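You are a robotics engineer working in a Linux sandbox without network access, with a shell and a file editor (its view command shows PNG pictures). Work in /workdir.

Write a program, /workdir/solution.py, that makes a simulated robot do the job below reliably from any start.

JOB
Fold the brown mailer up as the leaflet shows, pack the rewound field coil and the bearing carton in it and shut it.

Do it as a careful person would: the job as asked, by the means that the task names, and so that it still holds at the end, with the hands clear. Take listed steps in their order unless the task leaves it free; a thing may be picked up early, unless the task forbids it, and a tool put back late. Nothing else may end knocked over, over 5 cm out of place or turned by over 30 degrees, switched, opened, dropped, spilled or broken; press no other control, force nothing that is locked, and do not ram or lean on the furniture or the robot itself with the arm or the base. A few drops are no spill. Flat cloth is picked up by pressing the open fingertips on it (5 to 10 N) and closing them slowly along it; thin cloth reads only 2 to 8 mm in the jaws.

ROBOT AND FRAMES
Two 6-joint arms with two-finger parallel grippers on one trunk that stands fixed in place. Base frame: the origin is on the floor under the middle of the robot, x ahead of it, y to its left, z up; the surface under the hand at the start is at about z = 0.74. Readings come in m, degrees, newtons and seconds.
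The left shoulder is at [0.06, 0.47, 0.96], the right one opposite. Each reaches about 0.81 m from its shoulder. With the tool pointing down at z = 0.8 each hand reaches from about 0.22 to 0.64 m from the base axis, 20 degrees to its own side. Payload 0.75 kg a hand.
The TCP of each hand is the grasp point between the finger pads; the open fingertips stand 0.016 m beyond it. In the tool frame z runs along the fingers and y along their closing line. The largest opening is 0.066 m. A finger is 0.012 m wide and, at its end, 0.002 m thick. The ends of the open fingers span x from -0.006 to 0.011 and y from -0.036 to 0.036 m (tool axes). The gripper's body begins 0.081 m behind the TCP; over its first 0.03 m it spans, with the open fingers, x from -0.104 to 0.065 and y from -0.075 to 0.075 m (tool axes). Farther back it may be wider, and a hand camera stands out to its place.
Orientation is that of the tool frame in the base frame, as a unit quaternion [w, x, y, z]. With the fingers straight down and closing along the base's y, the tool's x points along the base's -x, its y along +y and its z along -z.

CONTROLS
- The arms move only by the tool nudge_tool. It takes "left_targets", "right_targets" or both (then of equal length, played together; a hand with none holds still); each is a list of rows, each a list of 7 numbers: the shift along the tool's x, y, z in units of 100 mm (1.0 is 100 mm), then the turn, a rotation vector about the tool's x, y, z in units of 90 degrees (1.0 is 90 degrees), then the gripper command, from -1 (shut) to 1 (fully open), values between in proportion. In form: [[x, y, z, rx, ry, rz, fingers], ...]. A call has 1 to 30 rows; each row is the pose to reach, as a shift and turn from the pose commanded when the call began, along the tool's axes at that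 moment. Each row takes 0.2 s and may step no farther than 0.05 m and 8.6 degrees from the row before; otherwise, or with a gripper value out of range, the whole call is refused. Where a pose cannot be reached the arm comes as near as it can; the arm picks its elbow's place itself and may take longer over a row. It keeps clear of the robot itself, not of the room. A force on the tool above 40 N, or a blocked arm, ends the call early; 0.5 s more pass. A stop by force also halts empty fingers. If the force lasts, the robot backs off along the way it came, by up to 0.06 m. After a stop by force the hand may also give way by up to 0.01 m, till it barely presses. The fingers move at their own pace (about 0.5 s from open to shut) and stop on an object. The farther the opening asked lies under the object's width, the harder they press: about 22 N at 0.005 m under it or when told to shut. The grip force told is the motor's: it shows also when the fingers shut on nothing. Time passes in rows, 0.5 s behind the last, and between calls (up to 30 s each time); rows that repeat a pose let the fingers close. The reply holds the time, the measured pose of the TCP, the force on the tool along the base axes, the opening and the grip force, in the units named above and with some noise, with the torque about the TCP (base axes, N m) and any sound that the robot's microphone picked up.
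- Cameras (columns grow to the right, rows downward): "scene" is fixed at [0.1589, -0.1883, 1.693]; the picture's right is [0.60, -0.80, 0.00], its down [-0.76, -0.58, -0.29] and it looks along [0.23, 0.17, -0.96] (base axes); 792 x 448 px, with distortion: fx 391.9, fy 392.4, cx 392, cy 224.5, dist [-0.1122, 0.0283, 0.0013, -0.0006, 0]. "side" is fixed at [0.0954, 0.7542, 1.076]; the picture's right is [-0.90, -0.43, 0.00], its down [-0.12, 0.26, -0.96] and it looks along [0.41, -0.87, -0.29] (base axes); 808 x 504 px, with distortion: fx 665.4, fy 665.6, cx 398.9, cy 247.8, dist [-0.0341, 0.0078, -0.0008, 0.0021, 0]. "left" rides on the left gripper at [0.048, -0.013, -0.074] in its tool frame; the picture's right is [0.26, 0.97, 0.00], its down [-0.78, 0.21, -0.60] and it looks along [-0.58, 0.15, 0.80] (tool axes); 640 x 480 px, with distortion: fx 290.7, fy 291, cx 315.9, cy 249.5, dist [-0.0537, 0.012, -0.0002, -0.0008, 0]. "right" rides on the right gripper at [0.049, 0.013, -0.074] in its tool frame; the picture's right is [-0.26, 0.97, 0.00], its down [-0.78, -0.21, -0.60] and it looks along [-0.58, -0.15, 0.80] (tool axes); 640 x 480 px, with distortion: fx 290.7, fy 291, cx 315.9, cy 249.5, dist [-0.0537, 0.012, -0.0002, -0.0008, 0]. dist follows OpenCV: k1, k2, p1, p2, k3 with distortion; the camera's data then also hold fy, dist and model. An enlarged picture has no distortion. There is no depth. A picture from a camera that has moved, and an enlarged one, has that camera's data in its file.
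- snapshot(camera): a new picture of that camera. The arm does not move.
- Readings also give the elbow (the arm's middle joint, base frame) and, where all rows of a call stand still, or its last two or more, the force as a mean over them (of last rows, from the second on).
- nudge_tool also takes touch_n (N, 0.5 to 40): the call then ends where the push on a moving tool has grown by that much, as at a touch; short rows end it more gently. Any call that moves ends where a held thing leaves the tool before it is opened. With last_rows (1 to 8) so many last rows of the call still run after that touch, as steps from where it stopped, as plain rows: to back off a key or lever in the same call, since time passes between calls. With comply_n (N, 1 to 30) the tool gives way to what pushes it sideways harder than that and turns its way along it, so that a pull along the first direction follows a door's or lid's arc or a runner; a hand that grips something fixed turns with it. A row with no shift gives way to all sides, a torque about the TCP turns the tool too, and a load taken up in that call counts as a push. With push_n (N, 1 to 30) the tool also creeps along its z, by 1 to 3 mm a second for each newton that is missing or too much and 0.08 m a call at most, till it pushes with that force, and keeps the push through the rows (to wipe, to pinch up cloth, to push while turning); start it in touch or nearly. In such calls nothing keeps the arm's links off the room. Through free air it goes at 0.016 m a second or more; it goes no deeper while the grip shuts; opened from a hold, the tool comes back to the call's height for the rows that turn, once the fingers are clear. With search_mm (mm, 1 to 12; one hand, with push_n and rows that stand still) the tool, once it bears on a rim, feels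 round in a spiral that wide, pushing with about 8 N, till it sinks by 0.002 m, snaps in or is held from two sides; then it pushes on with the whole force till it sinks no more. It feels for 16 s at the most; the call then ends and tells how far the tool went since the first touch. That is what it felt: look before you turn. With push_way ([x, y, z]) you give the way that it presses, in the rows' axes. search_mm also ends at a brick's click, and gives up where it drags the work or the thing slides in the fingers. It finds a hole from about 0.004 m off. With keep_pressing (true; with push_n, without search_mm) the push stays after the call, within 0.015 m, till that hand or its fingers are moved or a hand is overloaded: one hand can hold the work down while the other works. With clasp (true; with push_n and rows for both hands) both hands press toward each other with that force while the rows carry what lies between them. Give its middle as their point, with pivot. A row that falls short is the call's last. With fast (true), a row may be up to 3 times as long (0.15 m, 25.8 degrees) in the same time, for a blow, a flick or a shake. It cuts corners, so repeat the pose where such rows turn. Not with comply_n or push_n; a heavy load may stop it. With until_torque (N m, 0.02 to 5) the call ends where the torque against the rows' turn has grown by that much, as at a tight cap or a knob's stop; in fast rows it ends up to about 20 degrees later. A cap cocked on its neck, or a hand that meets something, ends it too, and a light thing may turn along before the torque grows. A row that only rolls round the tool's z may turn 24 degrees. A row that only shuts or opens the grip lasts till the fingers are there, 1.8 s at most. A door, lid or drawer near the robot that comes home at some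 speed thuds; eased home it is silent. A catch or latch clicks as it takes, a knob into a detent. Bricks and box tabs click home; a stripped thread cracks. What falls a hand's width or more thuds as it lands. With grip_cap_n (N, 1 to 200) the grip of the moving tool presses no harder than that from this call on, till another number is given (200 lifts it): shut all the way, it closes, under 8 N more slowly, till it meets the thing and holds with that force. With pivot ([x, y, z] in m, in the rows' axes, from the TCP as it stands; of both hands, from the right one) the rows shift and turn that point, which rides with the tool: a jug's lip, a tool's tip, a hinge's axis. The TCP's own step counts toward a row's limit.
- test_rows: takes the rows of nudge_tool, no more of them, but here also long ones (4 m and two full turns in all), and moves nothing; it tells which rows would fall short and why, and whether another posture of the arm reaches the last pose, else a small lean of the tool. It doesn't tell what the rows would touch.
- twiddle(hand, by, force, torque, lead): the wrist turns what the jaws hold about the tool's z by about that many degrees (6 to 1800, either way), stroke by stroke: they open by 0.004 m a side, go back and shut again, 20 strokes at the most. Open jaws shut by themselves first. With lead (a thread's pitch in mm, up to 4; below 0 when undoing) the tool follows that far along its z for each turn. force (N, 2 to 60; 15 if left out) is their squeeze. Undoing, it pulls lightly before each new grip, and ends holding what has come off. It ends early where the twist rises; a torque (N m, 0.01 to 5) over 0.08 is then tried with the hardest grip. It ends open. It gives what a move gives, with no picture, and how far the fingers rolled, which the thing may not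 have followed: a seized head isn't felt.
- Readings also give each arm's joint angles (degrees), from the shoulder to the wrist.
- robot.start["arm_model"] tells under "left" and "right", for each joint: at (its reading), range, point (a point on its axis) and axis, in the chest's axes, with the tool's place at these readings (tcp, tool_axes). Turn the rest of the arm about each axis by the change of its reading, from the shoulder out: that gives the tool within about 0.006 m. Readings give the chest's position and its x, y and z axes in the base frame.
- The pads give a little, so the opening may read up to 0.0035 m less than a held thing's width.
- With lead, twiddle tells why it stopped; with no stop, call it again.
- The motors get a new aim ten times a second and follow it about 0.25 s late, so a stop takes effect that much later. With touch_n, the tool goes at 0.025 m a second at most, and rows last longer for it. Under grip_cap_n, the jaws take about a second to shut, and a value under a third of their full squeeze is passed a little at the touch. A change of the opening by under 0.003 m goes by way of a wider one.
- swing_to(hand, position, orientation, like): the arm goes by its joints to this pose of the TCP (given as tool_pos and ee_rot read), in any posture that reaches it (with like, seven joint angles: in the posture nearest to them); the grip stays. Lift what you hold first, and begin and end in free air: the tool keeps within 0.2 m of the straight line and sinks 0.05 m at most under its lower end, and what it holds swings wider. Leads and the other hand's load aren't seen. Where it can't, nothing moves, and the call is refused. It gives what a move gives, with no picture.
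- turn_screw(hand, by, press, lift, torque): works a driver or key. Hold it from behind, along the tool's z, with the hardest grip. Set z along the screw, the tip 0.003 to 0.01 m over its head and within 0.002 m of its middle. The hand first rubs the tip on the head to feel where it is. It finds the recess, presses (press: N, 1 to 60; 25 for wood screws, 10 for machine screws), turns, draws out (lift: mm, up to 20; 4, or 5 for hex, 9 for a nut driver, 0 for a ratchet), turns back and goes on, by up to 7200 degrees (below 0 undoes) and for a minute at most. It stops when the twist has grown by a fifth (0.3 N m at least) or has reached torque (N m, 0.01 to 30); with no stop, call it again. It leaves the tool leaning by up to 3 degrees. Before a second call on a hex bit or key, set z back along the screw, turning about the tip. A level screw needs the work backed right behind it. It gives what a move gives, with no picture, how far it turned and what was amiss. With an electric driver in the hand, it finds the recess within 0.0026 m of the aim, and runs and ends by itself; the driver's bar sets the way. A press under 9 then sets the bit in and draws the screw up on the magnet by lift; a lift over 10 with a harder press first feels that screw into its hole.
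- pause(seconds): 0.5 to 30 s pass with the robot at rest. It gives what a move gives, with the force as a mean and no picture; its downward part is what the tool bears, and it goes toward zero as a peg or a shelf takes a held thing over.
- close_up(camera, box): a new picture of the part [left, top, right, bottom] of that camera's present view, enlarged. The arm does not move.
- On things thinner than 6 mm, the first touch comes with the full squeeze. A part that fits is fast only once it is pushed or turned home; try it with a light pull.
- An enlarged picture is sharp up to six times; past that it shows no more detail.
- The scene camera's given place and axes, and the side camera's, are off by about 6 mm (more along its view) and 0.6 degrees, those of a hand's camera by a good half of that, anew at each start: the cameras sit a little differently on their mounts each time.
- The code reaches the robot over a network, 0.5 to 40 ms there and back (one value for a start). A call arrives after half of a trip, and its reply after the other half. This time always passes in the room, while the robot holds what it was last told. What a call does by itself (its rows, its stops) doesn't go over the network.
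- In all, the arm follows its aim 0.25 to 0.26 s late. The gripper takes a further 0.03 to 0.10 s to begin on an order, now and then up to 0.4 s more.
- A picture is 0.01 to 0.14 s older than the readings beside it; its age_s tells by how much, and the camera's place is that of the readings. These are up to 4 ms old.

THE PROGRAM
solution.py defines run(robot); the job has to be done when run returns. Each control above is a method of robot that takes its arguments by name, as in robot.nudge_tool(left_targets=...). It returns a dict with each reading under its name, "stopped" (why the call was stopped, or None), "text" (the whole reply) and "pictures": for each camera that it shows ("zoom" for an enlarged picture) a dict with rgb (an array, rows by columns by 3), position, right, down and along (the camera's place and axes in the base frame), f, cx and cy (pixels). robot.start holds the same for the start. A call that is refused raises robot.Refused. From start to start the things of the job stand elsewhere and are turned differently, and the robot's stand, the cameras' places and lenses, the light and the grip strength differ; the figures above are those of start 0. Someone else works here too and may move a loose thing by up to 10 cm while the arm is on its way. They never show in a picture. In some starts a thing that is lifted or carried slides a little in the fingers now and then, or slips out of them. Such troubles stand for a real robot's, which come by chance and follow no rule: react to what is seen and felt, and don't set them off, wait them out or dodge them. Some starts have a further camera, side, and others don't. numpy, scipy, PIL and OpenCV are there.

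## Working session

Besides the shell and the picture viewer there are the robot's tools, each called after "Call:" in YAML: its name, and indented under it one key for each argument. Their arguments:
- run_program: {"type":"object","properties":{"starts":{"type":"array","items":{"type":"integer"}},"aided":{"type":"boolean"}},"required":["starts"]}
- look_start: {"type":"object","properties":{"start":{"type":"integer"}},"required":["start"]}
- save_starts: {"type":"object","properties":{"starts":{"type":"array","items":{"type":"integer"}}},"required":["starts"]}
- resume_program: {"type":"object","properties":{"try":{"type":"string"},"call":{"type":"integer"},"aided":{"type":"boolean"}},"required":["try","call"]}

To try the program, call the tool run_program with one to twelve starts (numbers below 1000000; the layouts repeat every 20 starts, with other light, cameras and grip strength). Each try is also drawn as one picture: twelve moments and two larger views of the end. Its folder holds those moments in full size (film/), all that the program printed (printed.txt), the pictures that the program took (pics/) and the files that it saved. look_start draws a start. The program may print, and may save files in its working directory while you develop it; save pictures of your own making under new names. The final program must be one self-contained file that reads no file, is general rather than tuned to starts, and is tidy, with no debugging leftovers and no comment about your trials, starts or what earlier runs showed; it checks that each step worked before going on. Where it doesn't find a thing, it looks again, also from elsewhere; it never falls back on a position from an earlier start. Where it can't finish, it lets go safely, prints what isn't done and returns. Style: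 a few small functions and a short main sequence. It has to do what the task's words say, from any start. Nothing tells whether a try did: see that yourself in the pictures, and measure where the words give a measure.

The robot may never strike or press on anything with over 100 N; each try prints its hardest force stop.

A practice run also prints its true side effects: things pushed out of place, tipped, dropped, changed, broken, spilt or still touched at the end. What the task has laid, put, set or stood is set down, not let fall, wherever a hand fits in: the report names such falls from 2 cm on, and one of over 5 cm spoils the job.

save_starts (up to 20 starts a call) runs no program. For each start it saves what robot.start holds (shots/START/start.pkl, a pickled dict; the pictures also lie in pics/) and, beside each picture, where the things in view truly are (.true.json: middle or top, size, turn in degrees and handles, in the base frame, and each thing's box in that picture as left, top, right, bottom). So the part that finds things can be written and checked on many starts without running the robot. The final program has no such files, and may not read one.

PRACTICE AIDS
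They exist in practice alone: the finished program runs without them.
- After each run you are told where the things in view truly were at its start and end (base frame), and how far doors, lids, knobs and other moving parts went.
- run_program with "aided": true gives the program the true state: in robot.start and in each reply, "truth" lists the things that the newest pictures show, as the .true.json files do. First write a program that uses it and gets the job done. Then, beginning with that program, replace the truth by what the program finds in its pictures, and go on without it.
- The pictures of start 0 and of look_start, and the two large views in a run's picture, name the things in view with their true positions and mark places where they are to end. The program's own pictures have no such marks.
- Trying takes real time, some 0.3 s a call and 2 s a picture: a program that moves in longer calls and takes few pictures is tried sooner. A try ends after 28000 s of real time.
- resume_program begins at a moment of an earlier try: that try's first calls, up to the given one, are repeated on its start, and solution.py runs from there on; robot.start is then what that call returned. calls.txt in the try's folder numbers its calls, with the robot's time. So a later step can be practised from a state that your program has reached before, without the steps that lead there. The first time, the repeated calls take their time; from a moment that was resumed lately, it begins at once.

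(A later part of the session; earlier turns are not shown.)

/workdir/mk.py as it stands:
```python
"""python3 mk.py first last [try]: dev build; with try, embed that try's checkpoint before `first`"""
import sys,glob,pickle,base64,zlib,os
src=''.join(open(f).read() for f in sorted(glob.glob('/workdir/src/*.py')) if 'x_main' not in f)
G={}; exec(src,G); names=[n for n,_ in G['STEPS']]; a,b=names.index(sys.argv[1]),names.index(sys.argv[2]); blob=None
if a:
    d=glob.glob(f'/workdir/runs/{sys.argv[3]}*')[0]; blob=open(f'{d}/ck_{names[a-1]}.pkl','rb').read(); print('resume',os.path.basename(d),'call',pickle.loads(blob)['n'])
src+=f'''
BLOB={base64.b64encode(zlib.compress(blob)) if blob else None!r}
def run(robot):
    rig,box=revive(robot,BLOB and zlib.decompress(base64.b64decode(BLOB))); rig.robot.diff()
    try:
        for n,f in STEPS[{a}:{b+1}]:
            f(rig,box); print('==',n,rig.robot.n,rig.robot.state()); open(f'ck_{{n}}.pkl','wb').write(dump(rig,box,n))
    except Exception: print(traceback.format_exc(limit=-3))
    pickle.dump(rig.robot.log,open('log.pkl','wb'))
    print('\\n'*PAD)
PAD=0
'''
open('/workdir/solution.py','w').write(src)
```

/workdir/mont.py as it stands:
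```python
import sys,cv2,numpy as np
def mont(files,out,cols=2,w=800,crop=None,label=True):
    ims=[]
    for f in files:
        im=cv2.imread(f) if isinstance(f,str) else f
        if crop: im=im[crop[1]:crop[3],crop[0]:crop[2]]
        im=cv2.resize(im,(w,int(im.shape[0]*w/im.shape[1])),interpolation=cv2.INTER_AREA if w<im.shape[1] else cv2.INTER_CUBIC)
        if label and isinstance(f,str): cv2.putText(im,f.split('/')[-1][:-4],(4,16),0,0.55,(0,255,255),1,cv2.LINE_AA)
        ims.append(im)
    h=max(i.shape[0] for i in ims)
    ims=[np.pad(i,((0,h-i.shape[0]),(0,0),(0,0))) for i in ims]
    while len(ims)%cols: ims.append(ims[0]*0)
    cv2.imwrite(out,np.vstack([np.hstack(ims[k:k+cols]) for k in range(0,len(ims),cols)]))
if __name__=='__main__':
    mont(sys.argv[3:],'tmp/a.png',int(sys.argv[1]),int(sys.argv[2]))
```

```bash
cd /workdir && ls && wc -l src/*.py sim.py mk.py vis0.py && cat src/a_arm.py
```

```text
__pycache__
kin.py
last.sh
mk.py
mont.py
old
pics
rep.py
runs
shots
sim.py
solution.py
src
start0
tmp
vis0.py
  259 src/a_arm.py
   66 src/b_box.py
  147 src/d_ops.py
   64 src/y_dev.py
    8 src/z_steps.py
   21 sim.py
   19 mk.py
   60 vis0.py
  644 total
"""Fold the brown mailer, pack the field coil and the bearing carton in it, and shut it.

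Lengths are in mm. The mailer's frame has its origin under the middle of the floor panel, u toward
the lid, v to the left and z up. Moves are written for the left hand and mirrored for the right.
"""
from collections import namedtuple

import cv2
import numpy as np
from scipy.ndimage import map_coordinates
from scipy.optimize import least_squares
from scipy.spatial.transform import Rotation

rad = np.radians
X, Y, Z = np.eye(3)


class Trouble(Exception):
    """A step that could not be done."""


def turn(vector):
    return Rotation.from_rotvec(vector).as_matrix()


def rotvec(matrix):
    return Rotation.from_matrix(matrix).as_rotvec()


def about(axis, degrees):
    return turn(np.multiply(axis, rad(degrees)))


def cos(degrees):
    return np.cos(rad(degrees))


def sin(degrees):
    return np.sin(rad(degrees))


# ---------------------------------------------------------------- arms

UPPER_ARM, FOREARM, HAND = np.array([59.55, 0, 300]), 300, 199.8
LIMITS = rad([[-175, -104, 2, -175, -105, -175], [175, 70, 178, 175, 126, 175]])
STIFFNESS = 1000 * np.array([43, 265, 227, 10.4, 60, 10.4])
TIP = np.array([2.5, 0, 15.3])
OPEN = 66
MIDDLE = np.array([350, 0, 850])

# A tool's place and axes, the jaws' opening, and the force and torque that the tool is to exert there.
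Pose = namedtuple("Pose", "place axes grip load", defaults=[np.zeros(6)])


def chain(side, q):
    """The tool's place and axes, and each joint's place and axis."""
    shoulder = np.array([60, 470 * side, 960])
    waist = turn(Z * q[0])
    upper = waist @ turn(Y * q[1])
    fore = upper @ turn(Y * q[2])
    rolled = fore @ turn(Z * q[3])
    tool = rolled @ turn(Y * q[4]) @ turn(Z * q[5])
    elbow = shoulder + upper @ UPPER_ARM
    wrist = elbow + fore[:, 2] * FOREARM
    places = np.array([shoulder, shoulder, elbow, wrist, wrist, wrist])
    axes = np.array([Z, waist[:, 1], waist[:, 1], fore[:, 2], rolled[:, 1], tool[:, 2]])
    return wrist + tool[:, 2] * HAND, tool, places, axes


def forward(side, q):
    return chain(side, q)[:2]


def jacobian(side, q):
    p, _, places, axes = chain(side, q)
    return np.vstack([np.cross(axes, p - places).T, axes.T])


def inverse(side, p, R):
    w = p - R[:, 2] * HAND - [60, 470 * side, 960]
    upper, kink = np.linalg.norm(UPPER_ARM), np.arctan2(UPPER_ARM[0], UPPER_ARM[2])
    bend = np.arccos(np.clip((w @ w - upper ** 2 - FOREARM ** 2) / (2 * upper * FOREARM), -1, 1))
    waist = np.arctan2(w[1], w[0])
    lift = np.arctan2(np.hypot(*w[:2]), w[2]) - np.arctan2(FOREARM * np.sin(bend), upper + FOREARM * np.cos(bend))
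    W = (turn(Z * waist) @ turn(Y * (lift + bend))).T @ R
    return np.array([waist, lift - kink, bend + kink, np.arctan2(W[1, 2], W[0, 2]),
                     np.arccos(np.clip(W[2, 2], -1, 1)), np.arctan2(W[2, 1], -W[2, 0])])


def gap(a, b):
    """Shift and turn that lead from pose b to pose a."""
    return np.r_[a[0] - b[0], rotvec(a[1] @ b[1].T)]


class Arm:
    """One arm, with a running estimate of how its soft joints trail their commands.

    The estimate holds the error of the remembered command (6 numbers), each joint's friction
    band (6) and steady lag (6), and what the arm's weight adds to lag (3) and band (2).
    """

    def __init__(self, name, reply):
        self.name, self.side = name, 1 if name == "left" else -1
        self.offset, self.way, self.grip = np.zeros(6), np.zeros(6), OPEN
        self.state = np.r_[np.zeros(6), rad([.15, .7, .45, .25, .2, .2]), np.zeros(11)]
        self.doubt = np.diag(rad([0] * 6 + [.06, .2, .15, .1, .1, .1, .05, .2, .15, .05, .1, .05,
                                            .5, .3, .2, .2, .2]) ** 2)
        self.read(reply)
        self.restart()

    def read(self, reply):
        q = rad(np.delete(reply[self.name + "_joint angles"], 2)) * [self.side * -1, 1, 1, self.side * -1, 1, self.side * -1]
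        told = (1000 * np.array(reply[self.name + "_tool_pos"]),
                Rotation.from_quat(np.roll(reply[self.name + "_ee_rot"], -1)).as_matrix())
        weight = np.array([10] * 3 + [1000] * 3)
        self.q = q + np.linalg.lstsq(np.vstack([jacobian(self.side, q) * weight[:, None], 2000 * np.eye(6)]),
                                     np.r_[gap(told, forward(self.side, q)) * weight, np.zeros(6)], rcond=None)[0]
        self.opening = 1000 * reply[self.name + "_opening"]

    def restart(self):
        """Take up from where the arm stands, as the robot does after a stop."""
        self.goal, self.sent, self.load = self.q.copy(), forward(self.side, self.q), np.zeros(6)
        self.doubt[:6], self.doubt[:, :6] = 0, 0
        self.doubt[:6, :6] = np.diag([4] * 3 + [.01] * 3) ** 2

    def lag_terms(self, q, way):
        p, R, places, axes = chain(self.side, q)
        lever = -np.cross(axes, p - 120 * R[:, 2] - places)[:, 2] / [1, 500, 300, 1, 80, 1]
        weight = np.zeros((6, 5))
        weight[[1, 2, 4], [0, 1, 2]] = lever[[1, 2, 4]]
        weight[[1, 2], [3, 4]] = way[1:3] * (1 - abs(lever[1:3]))
        return np.hstack([-np.diag(way), np.eye(6), weight])

    def command(self, q, way, load):
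        """Joint command under which the arm comes to q and exerts this load there."""
        return q - self.lag_terms(q, way) @ self.state[6:] + jacobian(self.side, q).T @ load / STIFFNESS

    def learn(self, before):
        """Kalman update from a stop in free air."""
        moved = ((abs(self.q - before) > rad(.1)) | ((self.goal - self.q) * self.way > 0)) & (self.way != 0)
        here, J = forward(self.side, self.q), jacobian(self.side, self.q)
        carry = np.eye(6)
        carry[:3, 3:] = np.cross(here[0] - MIDDLE, np.eye(3))
        H = np.hstack([carry, J @ self.lag_terms(self.q, self.way)])
        noise = J * (rad([.05, .12, .1, .12, .1, .12]) * np.where(moved, 1, 8)) ** 2 @ J.T
        self.doubt += np.diag(rad([0] * 6 + [.005] * 6 + [.01, .03, .03, .02, .02, .02] + [0] * 5) ** 2)
        gain = self.doubt @ H.T @ np.linalg.inv(H @ self.doubt @ H.T + noise + np.diag([.2] * 3 + [.001] * 3) ** 2)
        self.state += gain @ (gap(here, self.sent) - H @ self.state)
        self.doubt -= gain @ H @ self.doubt
        fix = carry @ self.state[:6]
        self.sent = self.sent[0] + fix[:3], turn(fix[3:]) @ self.sent[1]
        self.state[:6] = 0

    def joints(self, pose):
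        q = inverse(self.side, *pose[:2]) - self.offset
        if (q < LIMITS[0]).any() or (q > LIMITS[1]).any():
            raise Trouble(f"a place is out of the {self.name} arm's reach")
        return q

    def actual(self):
        return Pose(*forward(self.side, self.q + self.offset), self.grip, self.load)

    def aim(self):
        return Pose(*forward(self.side, self.goal + self.offset), self.grip, self.load)

    def line(self, poses, step):
        """Joint rows along straight lines through the poses."""
        rows, (p0, R0, _, f0) = [], self.aim()
        for p, R, g, f in poses:
            w = rotvec(R0.T @ R)
            n = max(1, int(np.ceil(max(np.linalg.norm(p - p0) / step, np.linalg.norm(w) / rad(7.5)) - .01)))
            rows += [(self.joints((p0 + (p - p0) * t, R0 @ turn(w * t))), g, f0 + (f - f0) * t)
                     for t in np.arange(1, n + 1) / n]
            p0, R0, f0 = p, R, f
        return rows


class Rig:
    """Both arms: turns lists of poses into calls of the robot."""

    def __init__(self, robot):
        self.robot, self.reply = robot, robot.start
        self.left, self.right = Arm("left", robot.start), Arm("right", robot.start)

    def take(self, reply):
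        self.reply = reply
        self.left.read(reply)
        self.right.read(reply)

    def send(self, plans, **options):
        """Play rows of (command, goal, way, grip, load), cut up into the steps that the robot takes."""
        rows, last = [], {arm: inverse(arm.side, *arm.sent) for arm in plans}
        for k in range(max(map(len, plans.values()))):
            row = {arm: plan[min(k, len(plan) - 1)] for arm, plan in plans.items()}
            steps = [gap(forward(arm.side, row[arm][0]), forward(arm.side, last[arm])) for arm in plans]
            n = max(1, *(int(np.ceil(max(np.linalg.norm(s[:3]) / 46, np.linalg.norm(s[3:]) / rad(8.1)))) for s in steps))
            rows += [{arm: (last[arm] + (row[arm][0] - last[arm]) * j / n, *row[arm][1:]) for arm in plans}
                     for j in range(1, n + 1)]
            last = {arm: row[arm][0] for arm in plans}
        for first in range(0, len(rows), 30):
            targets = {arm.name + "_targets": [] for arm in plans}
            for arm in plans:
                p0, R0 = arm.sent
                for row in rows[first:first + 30]:
                    command, arm.goal, arm.way, arm.grip, arm.load = row[arm]
                    p, R = arm.sent = forward(arm.side, command)
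                    targets[arm.name + "_targets"].append(
                        np.r_[R0.T @ (p - p0) / 100, rotvec(R0.T @ R) / rad(90), min(2 * arm.grip / OPEN - 1, 1)].tolist())
            self.take(self.robot.nudge_tool(**targets, **options))
            if self.reply["stopped"] or any("out of reach" in key for key in self.reply):
                for arm in plans:
                    arm.restart()
                return False
        return True

    def play(self, paths, rest=False, free=False, **options):
        """Follow joint rows. rest: end with the joints' friction unloaded; free: the path ends in
        free air, where lag can be learned."""
        plans = {}
        for arm, rows in paths.items():
            way, mark, plans[arm] = arm.way, arm.q, []
            for q, grip, load in rows + rows[-1:] * free:
                moves = abs(q - mark) > rad(.04)
                way, mark = np.where(moves, np.sign(q - mark), way), np.where(moves, q, mark)
                plans[arm].append((arm.command(q, way, load), q, way, grip, load))
            if rest:
                plans[arm].append((arm.command(q, 0 * way, load), q, 0 * way, grip, load))
        before = {arm: arm.q for arm in paths}
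        done = self.send(plans, **options)
        for arm in paths if done and free else ():
            arm.learn(before[arm])
        return done

    def move(self, arm, *poses, step=40, **options):
        return self.play({arm: arm.line(poses, step)}, **options)

    def swing(self, targets):
        """Go through free air by the joints, both arms at once if both are given."""
        paths = {}
        for arm, pose in targets.items():
            q = arm.joints(pose)
            steps = jacobian(arm.side, (q + arm.goal) / 2) @ (q - arm.goal)
            n = 1 + int(max(np.linalg.norm(steps[:3]) / 42, np.linalg.norm(steps[3:]) / rad(7.4)))
            paths[arm] = [(arm.goal + (q - arm.goal) * k / n, pose.grip, pose.load) for k in range(1, n + 1)]
        return self.play(paths, free=True, grip_cap_n=200)

    def reach(self, arm, *poses, within=.8, step=40):
        """Move through free air and trim the last pose until the arm truly stands there."""
        self.move(arm, *poses, step=step, free=True)
        for _ in range(3):
            if np.linalg.norm(arm.actual()[0] - poses[-1][0]) < within:
                break
            self.move(arm, poses[-1], free=True)

    def jaws(self, arm, opening, **options):
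        return self.move(arm, arm.aim()._replace(grip=opening), **options)

    def wait(self, seconds):
        self.take(self.robot.pause(seconds=seconds))
```

```bash
cd /workdir && cat src/b_box.py src/d_ops.py src/y_dev.py src/z_steps.py mk.py
```

```text
# ---------------------------------------------------------------- the mailer

CARD = 3
EAR = [(59.6, 90), (118, 90), (116, 116.7), (101, 142), (63.5, 142), (59.6, 139)]
WING = [(123, 82), (222.5, 82), (203.5, 136), (169, 136), (153, 125), (138, 112), (128.5, 99.5), (124.5, 90)]
TUCK = [(228.6, 77.5), (266, 77.5), (274, 76), (280.4, 71.5), (284.9, 65), (286.5, 57)]


def band(u0, u1, v0, v1):
    return [(u0, v0), (u1, v0), (u1, v1), (u0, v1)]


def die_cut():
    """Each panel's parent, a point on its crease, the crease's axis and its outline on the flat blank."""
    panels = {"floor": (None, (0, 0), X, band(-56.5, 56.5, -93.3, 93.3)),
              "front": ("floor", (-56.5, 0), Y, band(-119.5, -56.5, -90, 90)),
              "back": ("floor", (56.5, 0), -Y, band(56.5, 119.5, -90, 90)),
              "lid": ("back", (119.5, 0), -Y, band(119.5, 228.6, -82, 82)),
              "tuck": ("lid", (228.6, 0), -Y, [(u, -v) for u, v in TUCK] + TUCK[::-1])}
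    for name, s in ("left ", 1), ("right ", -1):
        for part, parent, v, outline in (
                ("front ear", "front", 90, [(-u, v) for u, v in EAR[::-1]]), ("back ear", "back", 90, EAR),
                ("wing", "lid", 82, WING), ("outer", "floor", 93.3, band(-58, 58, 93.3, 156.3)),
                ("top", name + "outer", 156.3, band(-54, 54, 156.3, 163.1)),
                ("inner", name + "top", 163.1, [(-54, 163.1), (54, 163.1), (51, 224.2), (-51, 224.2)])):
            panels[name + part] = parent, (0, s * v), s * X, [(a, s * b) for a, b in outline[::s]]
    return panels


PANELS = die_cut()


class Mailer:
    """Where the mailer lies and how far each crease is folded (degrees)."""

    def __init__(self, origin, heading):
        self.origin, self.heading, self.folds = np.array(origin, float), heading, dict.fromkeys(PANELS, 0.)

    def frames(self):
        """For each panel, the turn and shift that carry it from the flat blank to its place."""
        frames = {None: (about(Z, self.heading), self.origin)}
        for name, (parent, point, axis, _) in PANELS.items():
            (R, p), crease = frames[parent], np.r_[point, CARD / 2]
            folded = R @ about(axis, self.folds[name])
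            frames[name] = folded, p + (R - folded) @ crease
        return frames

    def tipped(self, pose, point, axis, angle):
        """Where a hand that holds the mailer goes when the mailer is turned about a line."""
        M = about(Z, self.heading)
        centre, R = self.origin + M @ point, about(M @ axis / np.linalg.norm(axis), angle)
        return pose._replace(place=centre + R @ (pose.place - centre), axes=R @ pose.axes)

    def pose(self, arm, place, roll, lean=0, pitch=0, grip=0, finger=0, force=(0, 0, 0), skew=0):
        """The pose that puts a fingertip at a place given for the left side.

        The hand, pointing down, has its camera at the bearing `roll` from u; then it leans
        toward its own side and pitches toward the robot. finger: 1 or -1 along the left
        tool's y, or 0 for midway between both.
        """
        s, M = arm.side, about(Z, self.heading)
        R = M @ about(Y, -pitch) @ about(X, -s * lean) @ about(Z, s * roll) @ np.diag([1, -1, -1]) @ about(Y, skew)
        tip, force = R @ (TIP + Y * s * finger * grip / 2), M @ np.multiply(force, [1, s, 1])
        return Pose(self.origin + M @ np.multiply(place, [1, s, 1]) - tip, R, grip, np.r_[force, np.cross(tip, force)])


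# ---------------------------------------------------------------- moves

FRICTION = .5


def home(arm):
    """Beside the mailer, with the hand's camera looking at it."""
    return Pose(np.array([350, 20 + 250 * arm.side, 900.]), about(Z, 90 * arm.side) @ np.diag([1, -1, -1]), OPEN)


def retire(rig, *arms):
    rig.swing({arm: home(arm) for arm in arms})


def back_off(rig, arm, *shifts, grip=None):
    """Stop pressing and go through shifts given for the left side."""
    p, R, g, _ = arm.aim()
    rig.move(arm, *[Pose(p + np.multiply(shift, [1, arm.side, 1]), R, g if grip is None else grip)
                    for shift in ((0, 0, 0), *shifts)], grip_cap_n=200)


def moment(length, angle, rest=0):
    """The moment (N mm) with which a crease resists at an angle."""
    return .077 * length * max(min(angle - rest, 7.4 + .43 * angle), 0)


def hold(rig, box, arm, place, roll, lean, pitch=0, force=(0, 0, -22), above=90):
    """Press the card on the table with the closed fingertips."""
    def at(height, force=(0, 0, 0)):
        return box.pose(arm, (*place, CARD + 5 * sin(lean) + height), roll, lean, pitch, force=force)
    rig.swing({arm: at(above)})
    rig.move(arm, at(7), free=True)
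    rig.move(arm, at(2), at(0, (0, 0, -6)), at(0, force), rest=True)


def drag(rig, box, origin, heading):
    """Slide the blank over the table under the fingertips of both hands."""
    arms, start, turned = (rig.left, rig.right), box.origin, box.heading

    def at(arm, height, press=0):
        return box.pose(arm, (20, 130, CARD + 1 + height), 90, 15, force=-press * Z)
    rig.swing({arm: at(arm, 60) for arm in arms})
    rig.play({arm: arm.line([at(arm, 8)], 30) for arm in arms}, free=True)
    rig.play({arm: arm.line([at(arm, 0, 7)], 4) for arm in arms}, rest=True)
    poses = {arm: [] for arm in arms}
    for t in np.linspace(0, 1, 2 + int(np.linalg.norm(origin - start) / 10 + abs(heading - turned) / 3))[1:]:
        box.origin, box.heading = start + (origin - start) * t, turned + (heading - turned) * t
        for arm in arms:
            poses[arm].append(at(arm, 0, 7))
    for _ in range(4):
        behind = {arm: (at(arm, 0).place - arm.actual().place) * [1, 1, 0] for arm in arms}
        if max(map(np.linalg.norm, behind.values())) < 3:
            break
        pull = {arm: FRICTION * 7 * way / max(np.linalg.norm(way), 3) + (0 if len(poses[arm]) > 1 else way / 4) for arm, way in behind.items()}
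        rig.play({arm: arm.line([p._replace(load=p.load + np.r_[pull[arm], 0, 0, 0]) for p in poses[arm]], 30) for arm in arms})
        poses = {arm: [at(arm, 0, 7)] for arm in arms}
    rig.play({arm: arm.line([at(arm, 0), at(arm, 3), at(arm, 60)], 30) for arm in arms})
    retire(rig, *arms)


def start_front(rig, box):
    """Tip up the flat front wall: one finger stands on its crease, the other bears on its notch.

    The outer finger closes while it hovers just over the table, and is then seated on the table
    to get hold of the whole edge.
    """
    arm = rig.left

    def at(tilt, press=0, height=0, grip=0):
        pose = box.pose(arm, (-48, 0, CARD + height), 90, 0, -tilt, grip or arm.opening, 1, -press * Z)
        couple = moment(180, tilt + 3) if tilt > 0 else -press * 30
        return pose._replace(grip=grip, load=pose.load + np.r_[0, 0, 0, about(Z, box.heading) @ Y * couple * (press > 0)])
    rig.swing({arm: at(-2.1, 0, 50, OPEN)})
    rig.reach(arm, at(-2.1, 0, 25, OPEN), at(-2.1, 0, 6, OPEN), step=12, within=1.4)
    rig.move(arm, at(-2.1, 10, 3, OPEN), at(-2.1, 10, 0, OPEN), rest=True)
    rig.jaws(arm, 0, rest=True, grip_cap_n=4)
    rig.move(arm, at(-3.6, 20), rest=True)
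    rig.move(arm, at(3, 20), grip_cap_n=12)
    if arm.opening > 45:
        rig.move(arm, *[at(tilt, 15) for tilt in np.linspace(9, 38, 6)])
    if arm.opening < 42:
        back_off(rig, arm, (0, 0, 60))
        raise Trouble("the front wall's edge slipped from the fingers")
    loose = at(38, 0, 1, min(arm.opening + 7, OPEN))
    rig.move(arm, loose, loose, grip_cap_n=200)
    back_off(rig, arm, (0, 0, 8), (15, 0, 80))


def fold_front(rig, box):
    """Push the front wall up and far over, so that it springs back to upright."""
    left, right, start = rig.left, rig.right, box.folds["front"]
    depth = min(63 * sin(start) - 3.5, 10)

    def at(angle, spring=0, away=(0, 0, 0)):
        along, out = np.array([-cos(angle), 0, sin(angle)]), np.array([-sin(angle), 0, -cos(angle)])
        tip = np.array([-56.5, 30, 1.5]) + 63 * along + 1.5 * out - depth * (Z if angle < 90 else along)
        slope = np.interp(angle, [10, 45, 90, 150], [25, 15, -20, -65])
        force = np.array([cos(slope), 0, sin(slope)]) * spring / np.interp(angle, [90, 100], [63, 63 - depth]) / sin(angle + slope)
        return box.pose(left, tip + away, 90, np.interp(angle, [30, 100], [10, 22]), 3, OPEN, -1, force)
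    hold(rig, box, right, (32, 10), 270, 30, force=(-4, 0, -22))
    rig.swing({left: at(start, 0, (-7, 20, 60))})
    rig.reach(left, at(start, 0, (-7, 0, 15)), at(start, 0, (-7, 0, 0)), step=15, within=1.5)
    for part in np.array_split(np.linspace(start, 147, 28), 7):
        rig.move(left, *[at(a, moment(180, a + 3, start)) for a in part])
    rig.wait(12)
    rig.move(left, *[at(a, moment(180, a, 88)) for a in np.linspace(140, 80, 8)], at(80, 0, (-6, 20, 40)))
    back_off(rig, right, (0, 30, 90))
    retire(rig, left, right)


def fold_back(rig, box):
    """Tip the blank by its front wall, get a finger under the lid, and push the back wall far over."""
    left, right, front = rig.left, rig.right, box.folds["front"]

    def top(tip, height=0, grip=0):
        pose = box.pose(left, (-56.5 - 50 * cos(front), -50, 1.5 + 50 * sin(front) + height), 90, 12, 88 - front, grip)
        return box.tipped(pose, (51, 224, 0), (-232, 164, 0), tip)

    def at(angle, spring=0, away=(0, 0, 0)):
        radius, slope, roll, lean, pitch, skew, grip = (np.interp(angle, [5, 25, 45, 65, 96, 120, 132, 148], row) for row in (
            [92, 88, 84, 84, 84, 84, 84, 84], [-75, -50, -20, 15, 72, 78, 78, 78], [180] * 5 + [192, 197, 203],
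            [60, 78, 88, 92, 92, 95, 112, 130], [4, 28, 50, 70, 100, 122, 134, 150], [0, 5, 10, 10, 10, 10, 5, 0],
            [OPEN, OPEN, 50, 0, 0, 0, 28, 46]))
        force = -np.array([cos(slope), 0, sin(slope)]) * spring / radius / sin(angle - slope)
        tip = np.array([56.5 + radius * cos(angle), 66, radius * sin(angle)]) + away
        return box.pose(right, tip, roll, lean, pitch, grip, 1, force, skew)
    rig.swing({left: top(0, 60, 50), right: at(5, away=(0, 100, 80))})
    rig.move(right, at(5, away=(0, 80, 20)), free=True)
    rig.reach(left, top(0, 0, 50), within=1.5)
    rig.jaws(left, 0)
    rig.move(left, top(6), top(13))
    rig.move(right, at(5, away=(0, 45, 8)), at(5), step=20)
    rig.move(left, top(7), top(2), top(2, 0, 40), top(2, 0, 40), top(0, 50, 40))
    hold(rig, box, left, (-18, -30), 0, 15, 12, force=(3, 0, -22), above=95)
    for part in np.array_split(np.linspace(10, 96, 20), 5):
        rig.move(right, *[at(a, moment(180, a)) for a in part])
    back_off(rig, left, (0, 10, 20), (-10, 110, 80))
    for part in np.array_split(np.linspace(100, 148, 16), 4):
        rig.move(right, *[at(a, moment(180, a)) for a in part])
    rig.wait(12)
    back = [at(a, moment(180, a, 88)) for a in np.linspace(144, 84, 13)]
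    rig.move(right, *back)
    rig.jaws(right, 50)
    back_off(rig, right, (0, 100, 20))
    retire(rig, left, right)


import pickle, base64, zlib, traceback
LONG={'front':'front wall','back':'back wall','lid':'lid','tuck':'tuck flap','wing':'lid wing','outer':'outer wall','top':'wall top','inner':'inner wall'}
def longname(n):
    if n=='floor': return 'brown mailer'
    w=n.split(' ',1); return 'brown mailer '+(LONG[n] if len(w)==1 else w[0]+' '+LONG.get(w[1],w[1]))
SHORT={n:''.join(w[0] for w in n.split()) if ' ' in n else n[0].upper() for n in PANELS}
class Spy:
    def __init__(s,robot,n=0): s.r=robot; s.n=n; s.start=robot.start; s.Refused=robot.Refused; s.truth={}; s.now={}; s.log=[]; s.note(robot.start); s.rig=None; s.box=None
    def note(s,r):
        s.t=r['t']
        if r.get('truth'): s.now={t['name']:t for t in r['truth']}; s.truth.update(s.now)
    def __getattr__(s,k):
        def call(**kw):
            r=getattr(s.r,k)(**kw); s.n+=1; s.note(r) if 't' in r else None
            s.log.append((s.n,k,kw,{a:b for a,b in r.items() if a!='pictures'}))
            if r.get('stopped') or any('reach' in a for a in r): print('STOP',s.n,r.get('stopped'),[a for a in r if 'reach' in a])
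            if VERBOSE and k in('nudge_tool','pause'):
                out=''
                for arm in (s.rig.left,s.rig.right):
                    if arm.name+'_targets' in kw:
                        arm.read(r); p,R=arm.actual()[:2]; M=about(Z,s.box.heading); tip=M.T@(p+R@TIP-s.box.origin); e=M.T@(p-arm.aim()[0])
                        out+=f" {arm.name[0].upper()}{len(kw[arm.name+'_targets'])} tip({tip[0]:.0f},{tip[1]:.0f},{tip[2]:.1f}) e({e[0]:.1f},{e[1]:.1f},{e[2]:.1f}) op{arm.opening:.1f}"
                st=s.state()
                print(f"{s.n} t{s.t:.0f}{out} | {st if st!=getattr(s,'_',None) else ''}" if False else f"{s.n} t{s.t:.0f}{out} | {s.diff()}")
            return r
        return call
    def items(s):
        d={SHORT[n]:round(s.now[longname(n)]['now']) for n in PANELS if n!='floor' and longname(n) in s.now}
        m=s.now.get('brown mailer')
        if m: d['at']=f"({m['centre'][0]*1000:.0f},{m['centre'][1]*1000:.0f},{m['centre'][2]*1000-741:.0f},h{(m['yaw']+270)%360-180:.0f},t{m['tilt']:.0f})"
        return d
    def state(s): return ' '.join(f'{k}={v}' for k,v in s.items().items() if v!=0)
    def diff(s):
        d=s.items(); old=s.__dict__.setdefault('old',{}); out=' '.join(f'{k}={v}' for k,v in d.items() if old.get(k,0)!=v); old.update(d); return out
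def true_look(rig,box,picture=True):
    spy=rig.robot
    if picture and not hasattr(type(spy.r),'shot'): spy.snapshot(camera='scene')
    T=spy.truth
    for n in PANELS:
        if n!='floor' and longname(n) in T: box.folds[n]=float(T[longname(n)]['now'])
    m=spy.now.get('brown mailer') or T['brown mailer']; x0=np.r_[np.array(m['centre'][:2])*1000,(m['yaw']+270)%360-180]
    mid={n:np.r_[(np.min(P[3],0)+np.max(P[3],0))/2,1.5] for n,P in PANELS.items()}
    def res(x):
        box.origin,box.heading=np.r_[x[:2],740],x[2]; F=box.frames()
        return np.concatenate([(F[n][0]@mid[n]+F[n][1]-1000*np.array(spy.now[longname(n)]['centre']))[:2] for n in PANELS if longname(n) in spy.now and n.split()[-1] in('floor','front','back','outer','top','inner')]+[(x-x0)*[.3,.3,1]])
    res(least_squares(res,x0,loss='soft_l1').x)
def dump(rig,box,name):
    state=dict(n=rig.robot.n,box=box.__dict__,left=rig.left.__dict__,right=rig.right.__dict__,truth=rig.robot.truth,now=rig.robot.now,rig={k:v for k,v in rig.__dict__.items() if k not in('robot','reply','left','right')})
    return pickle.dumps(state)
def revive(robot,blob):
    spy=Spy(robot); rig=Rig(spy); box=Mailer((0,0,740),0); spy.rig,spy.box=rig,box
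    if blob:
        st=pickle.loads(blob); spy.n=st['n']; spy.truth=st['truth']; spy.now=st['now']; box.__dict__.update(st['box']); rig.left.__dict__.update(st['left']); rig.right.__dict__.update(st['right']); rig.__dict__.update(st['rig'])
    return rig,box
VERBOSE=1

SIDE={}
def zoom(rig,box,cam,P,r):
    if hasattr(type(rig.robot.r),'shot'): return
    if cam not in SIDE: SIDE[cam]=rig.robot.snapshot(camera=cam)['pictures'][cam]
    c=SIDE[cam]; X=box.origin+about(Z,box.heading)@np.array(P,float)-1000*np.array(c['position']); z=X@c['along']; x=X@c['right']/z*c['f']+c['cx']; y=X@c['down']/z*c['f']+c['cy']; k=r*c['f']/z
    H,W=c['rgb'].shape[:2]; rig.robot.close_up(camera=cam,box=[int(max(0,x-k*W/H)),int(max(0,y-k)),int(min(W,x+k*W/H)),int(min(H,y+k))])
def warm(rig,box):
    if not hasattr(type(rig.robot.r),'shot'): rig.left.offset=rad([-1.6,0.51,-0.66,3.6,-0.21,1.78]); rig.right.offset=rad([-0.11,-0.13,0.37,0.46,-0.49,-2.74])
    retire(rig,rig.left,rig.right)
    for d in ([60,-60,-50],[-30,-90,30],[0,0,0]): rig.swing({a:home(a)._replace(place=home(a).place+np.multiply(d,[1,a.side,1])) for a in (rig.left,rig.right)})
look=true_look
def s_drag(rig,box): look(rig,box); drag(rig,box,np.array([337,45,740.]),0)
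def step(f,*a): return lambda rig,box:(look(rig,box),f(rig,box,*a))
STEPS=[('warm',warm),('drag',s_drag),('drag2',s_drag),('front',step(start_front)),('front2',step(fold_front)),('back',step(fold_back))]
"""python3 mk.py first last [try]: dev build; with try, embed that try's checkpoint before `first`"""
import sys,glob,pickle,base64,zlib,os
src=''.join(open(f).read() for f in sorted(glob.glob('/workdir/src/*.py')) if 'x_main' not in f)
G={}; exec(src,G); names=[n for n,_ in G['STEPS']]; a,b=names.index(sys.argv[1]),names.index(sys.argv[2]); blob=None
if a:
    d=glob.glob(f'/workdir/runs/{sys.argv[3]}*')[0]; blob=open(f'{d}/ck_{names[a-1]}.pkl','rb').read(); print('resume',os.path.basename(d),'call',pickle.loads(blob)['n'])
src+=f'''
BLOB={base64.b64encode(zlib.compress(blob)) if blob else None!r}
def run(robot):
    rig,box=revive(robot,BLOB and zlib.decompress(base64.b64decode(BLOB))); rig.robot.diff()
    try:
        for n,f in STEPS[{a}:{b+1}]:
            f(rig,box); print('==',n,rig.robot.n,rig.robot.state()); open(f'ck_{{n}}.pkl','wb').write(dump(rig,box,n))
    except Exception: print(traceback.format_exc(limit=-3))
    pickle.dump(rig.robot.log,open('log.pkl','wb'))
    print('\\n'*PAD)
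PAD=0
'''
open('/workdir/solution.py','w').write(src)
```

```bash
cd /workdir && cat sim.py
```

```text
"""python3 sim.py first last [k=v ...]: run steps in the replica"""
import sys,glob,pickle,os,numpy as np,cv2,traceback,rep
from mont import mont
src=''.join(open(f).read() for f in sorted(glob.glob('/workdir/src/*.py')) if 'x_main' not in f); open('/tmp/dev.py','w').write(src)
G={}; exec(compile(src,'/tmp/dev.py','exec'),G)
opt=dict((a.split('=')[0],eval(a.split('=')[1])) for a in sys.argv[3:]); film=opt.pop('film',None); views=opt.pop('views',((215,25),)); span=opt.pop('span',.42); tag=opt.pop('tag','a'); G['VERBOSE']=opt.pop('v',1); rng=opt.pop('rng',None); frm=opt.pop('frm',tag); G['OPT']=opt.pop('o',{})
r=rep.Robot(**opt); r.film=film; r.views=views; r.span=span
names=[n for n,_ in G['STEPS']]; a,b=names.index(sys.argv[1]),names.index(sys.argv[2]); blob=None
fresh=opt.get('set') is not None
if a and not fresh: w,blob=pickle.load(open(f'/workdir/tmp/ck_{frm}_{names[a-1]}.pkl','rb')); r.load(w)
rig,box=G['revive'](r,blob); rig.robot.diff()
if a and fresh: G['warm'](rig,box); r.shots=[]
try:
    for n,f in G['STEPS'][a:b+1]:
        t=r.d.time; r.seen={}; r.q4=180; f(rig,box)
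        print(f'== {n} {r.d.time-t:.0f}s q4>{r.q4:.0f}',rig.robot.state(),'\n   ','; '.join(f"{k.replace('left','L').replace('right','R').replace('finger','f')} {v:.1f}" for k,v in r.seen.items() if v>.02)); r.shot(n)
        pickle.dump((r.save(),G['dump'](rig,box,n)),open(f'/workdir/tmp/ck_{tag}_{n}.pkl','wb'))
except Exception: traceback.print_exc(limit=-4); print(r.seen); r.shot('fail')
S=r.shots if rng is None else r.shots[slice(*rng)]
if len(S)>12: S=[S[int(i)] for i in np.linspace(0,len(S)-1,12)]
mont(S,'/workdir/tmp/a.png',min(len(S),4),330)
```

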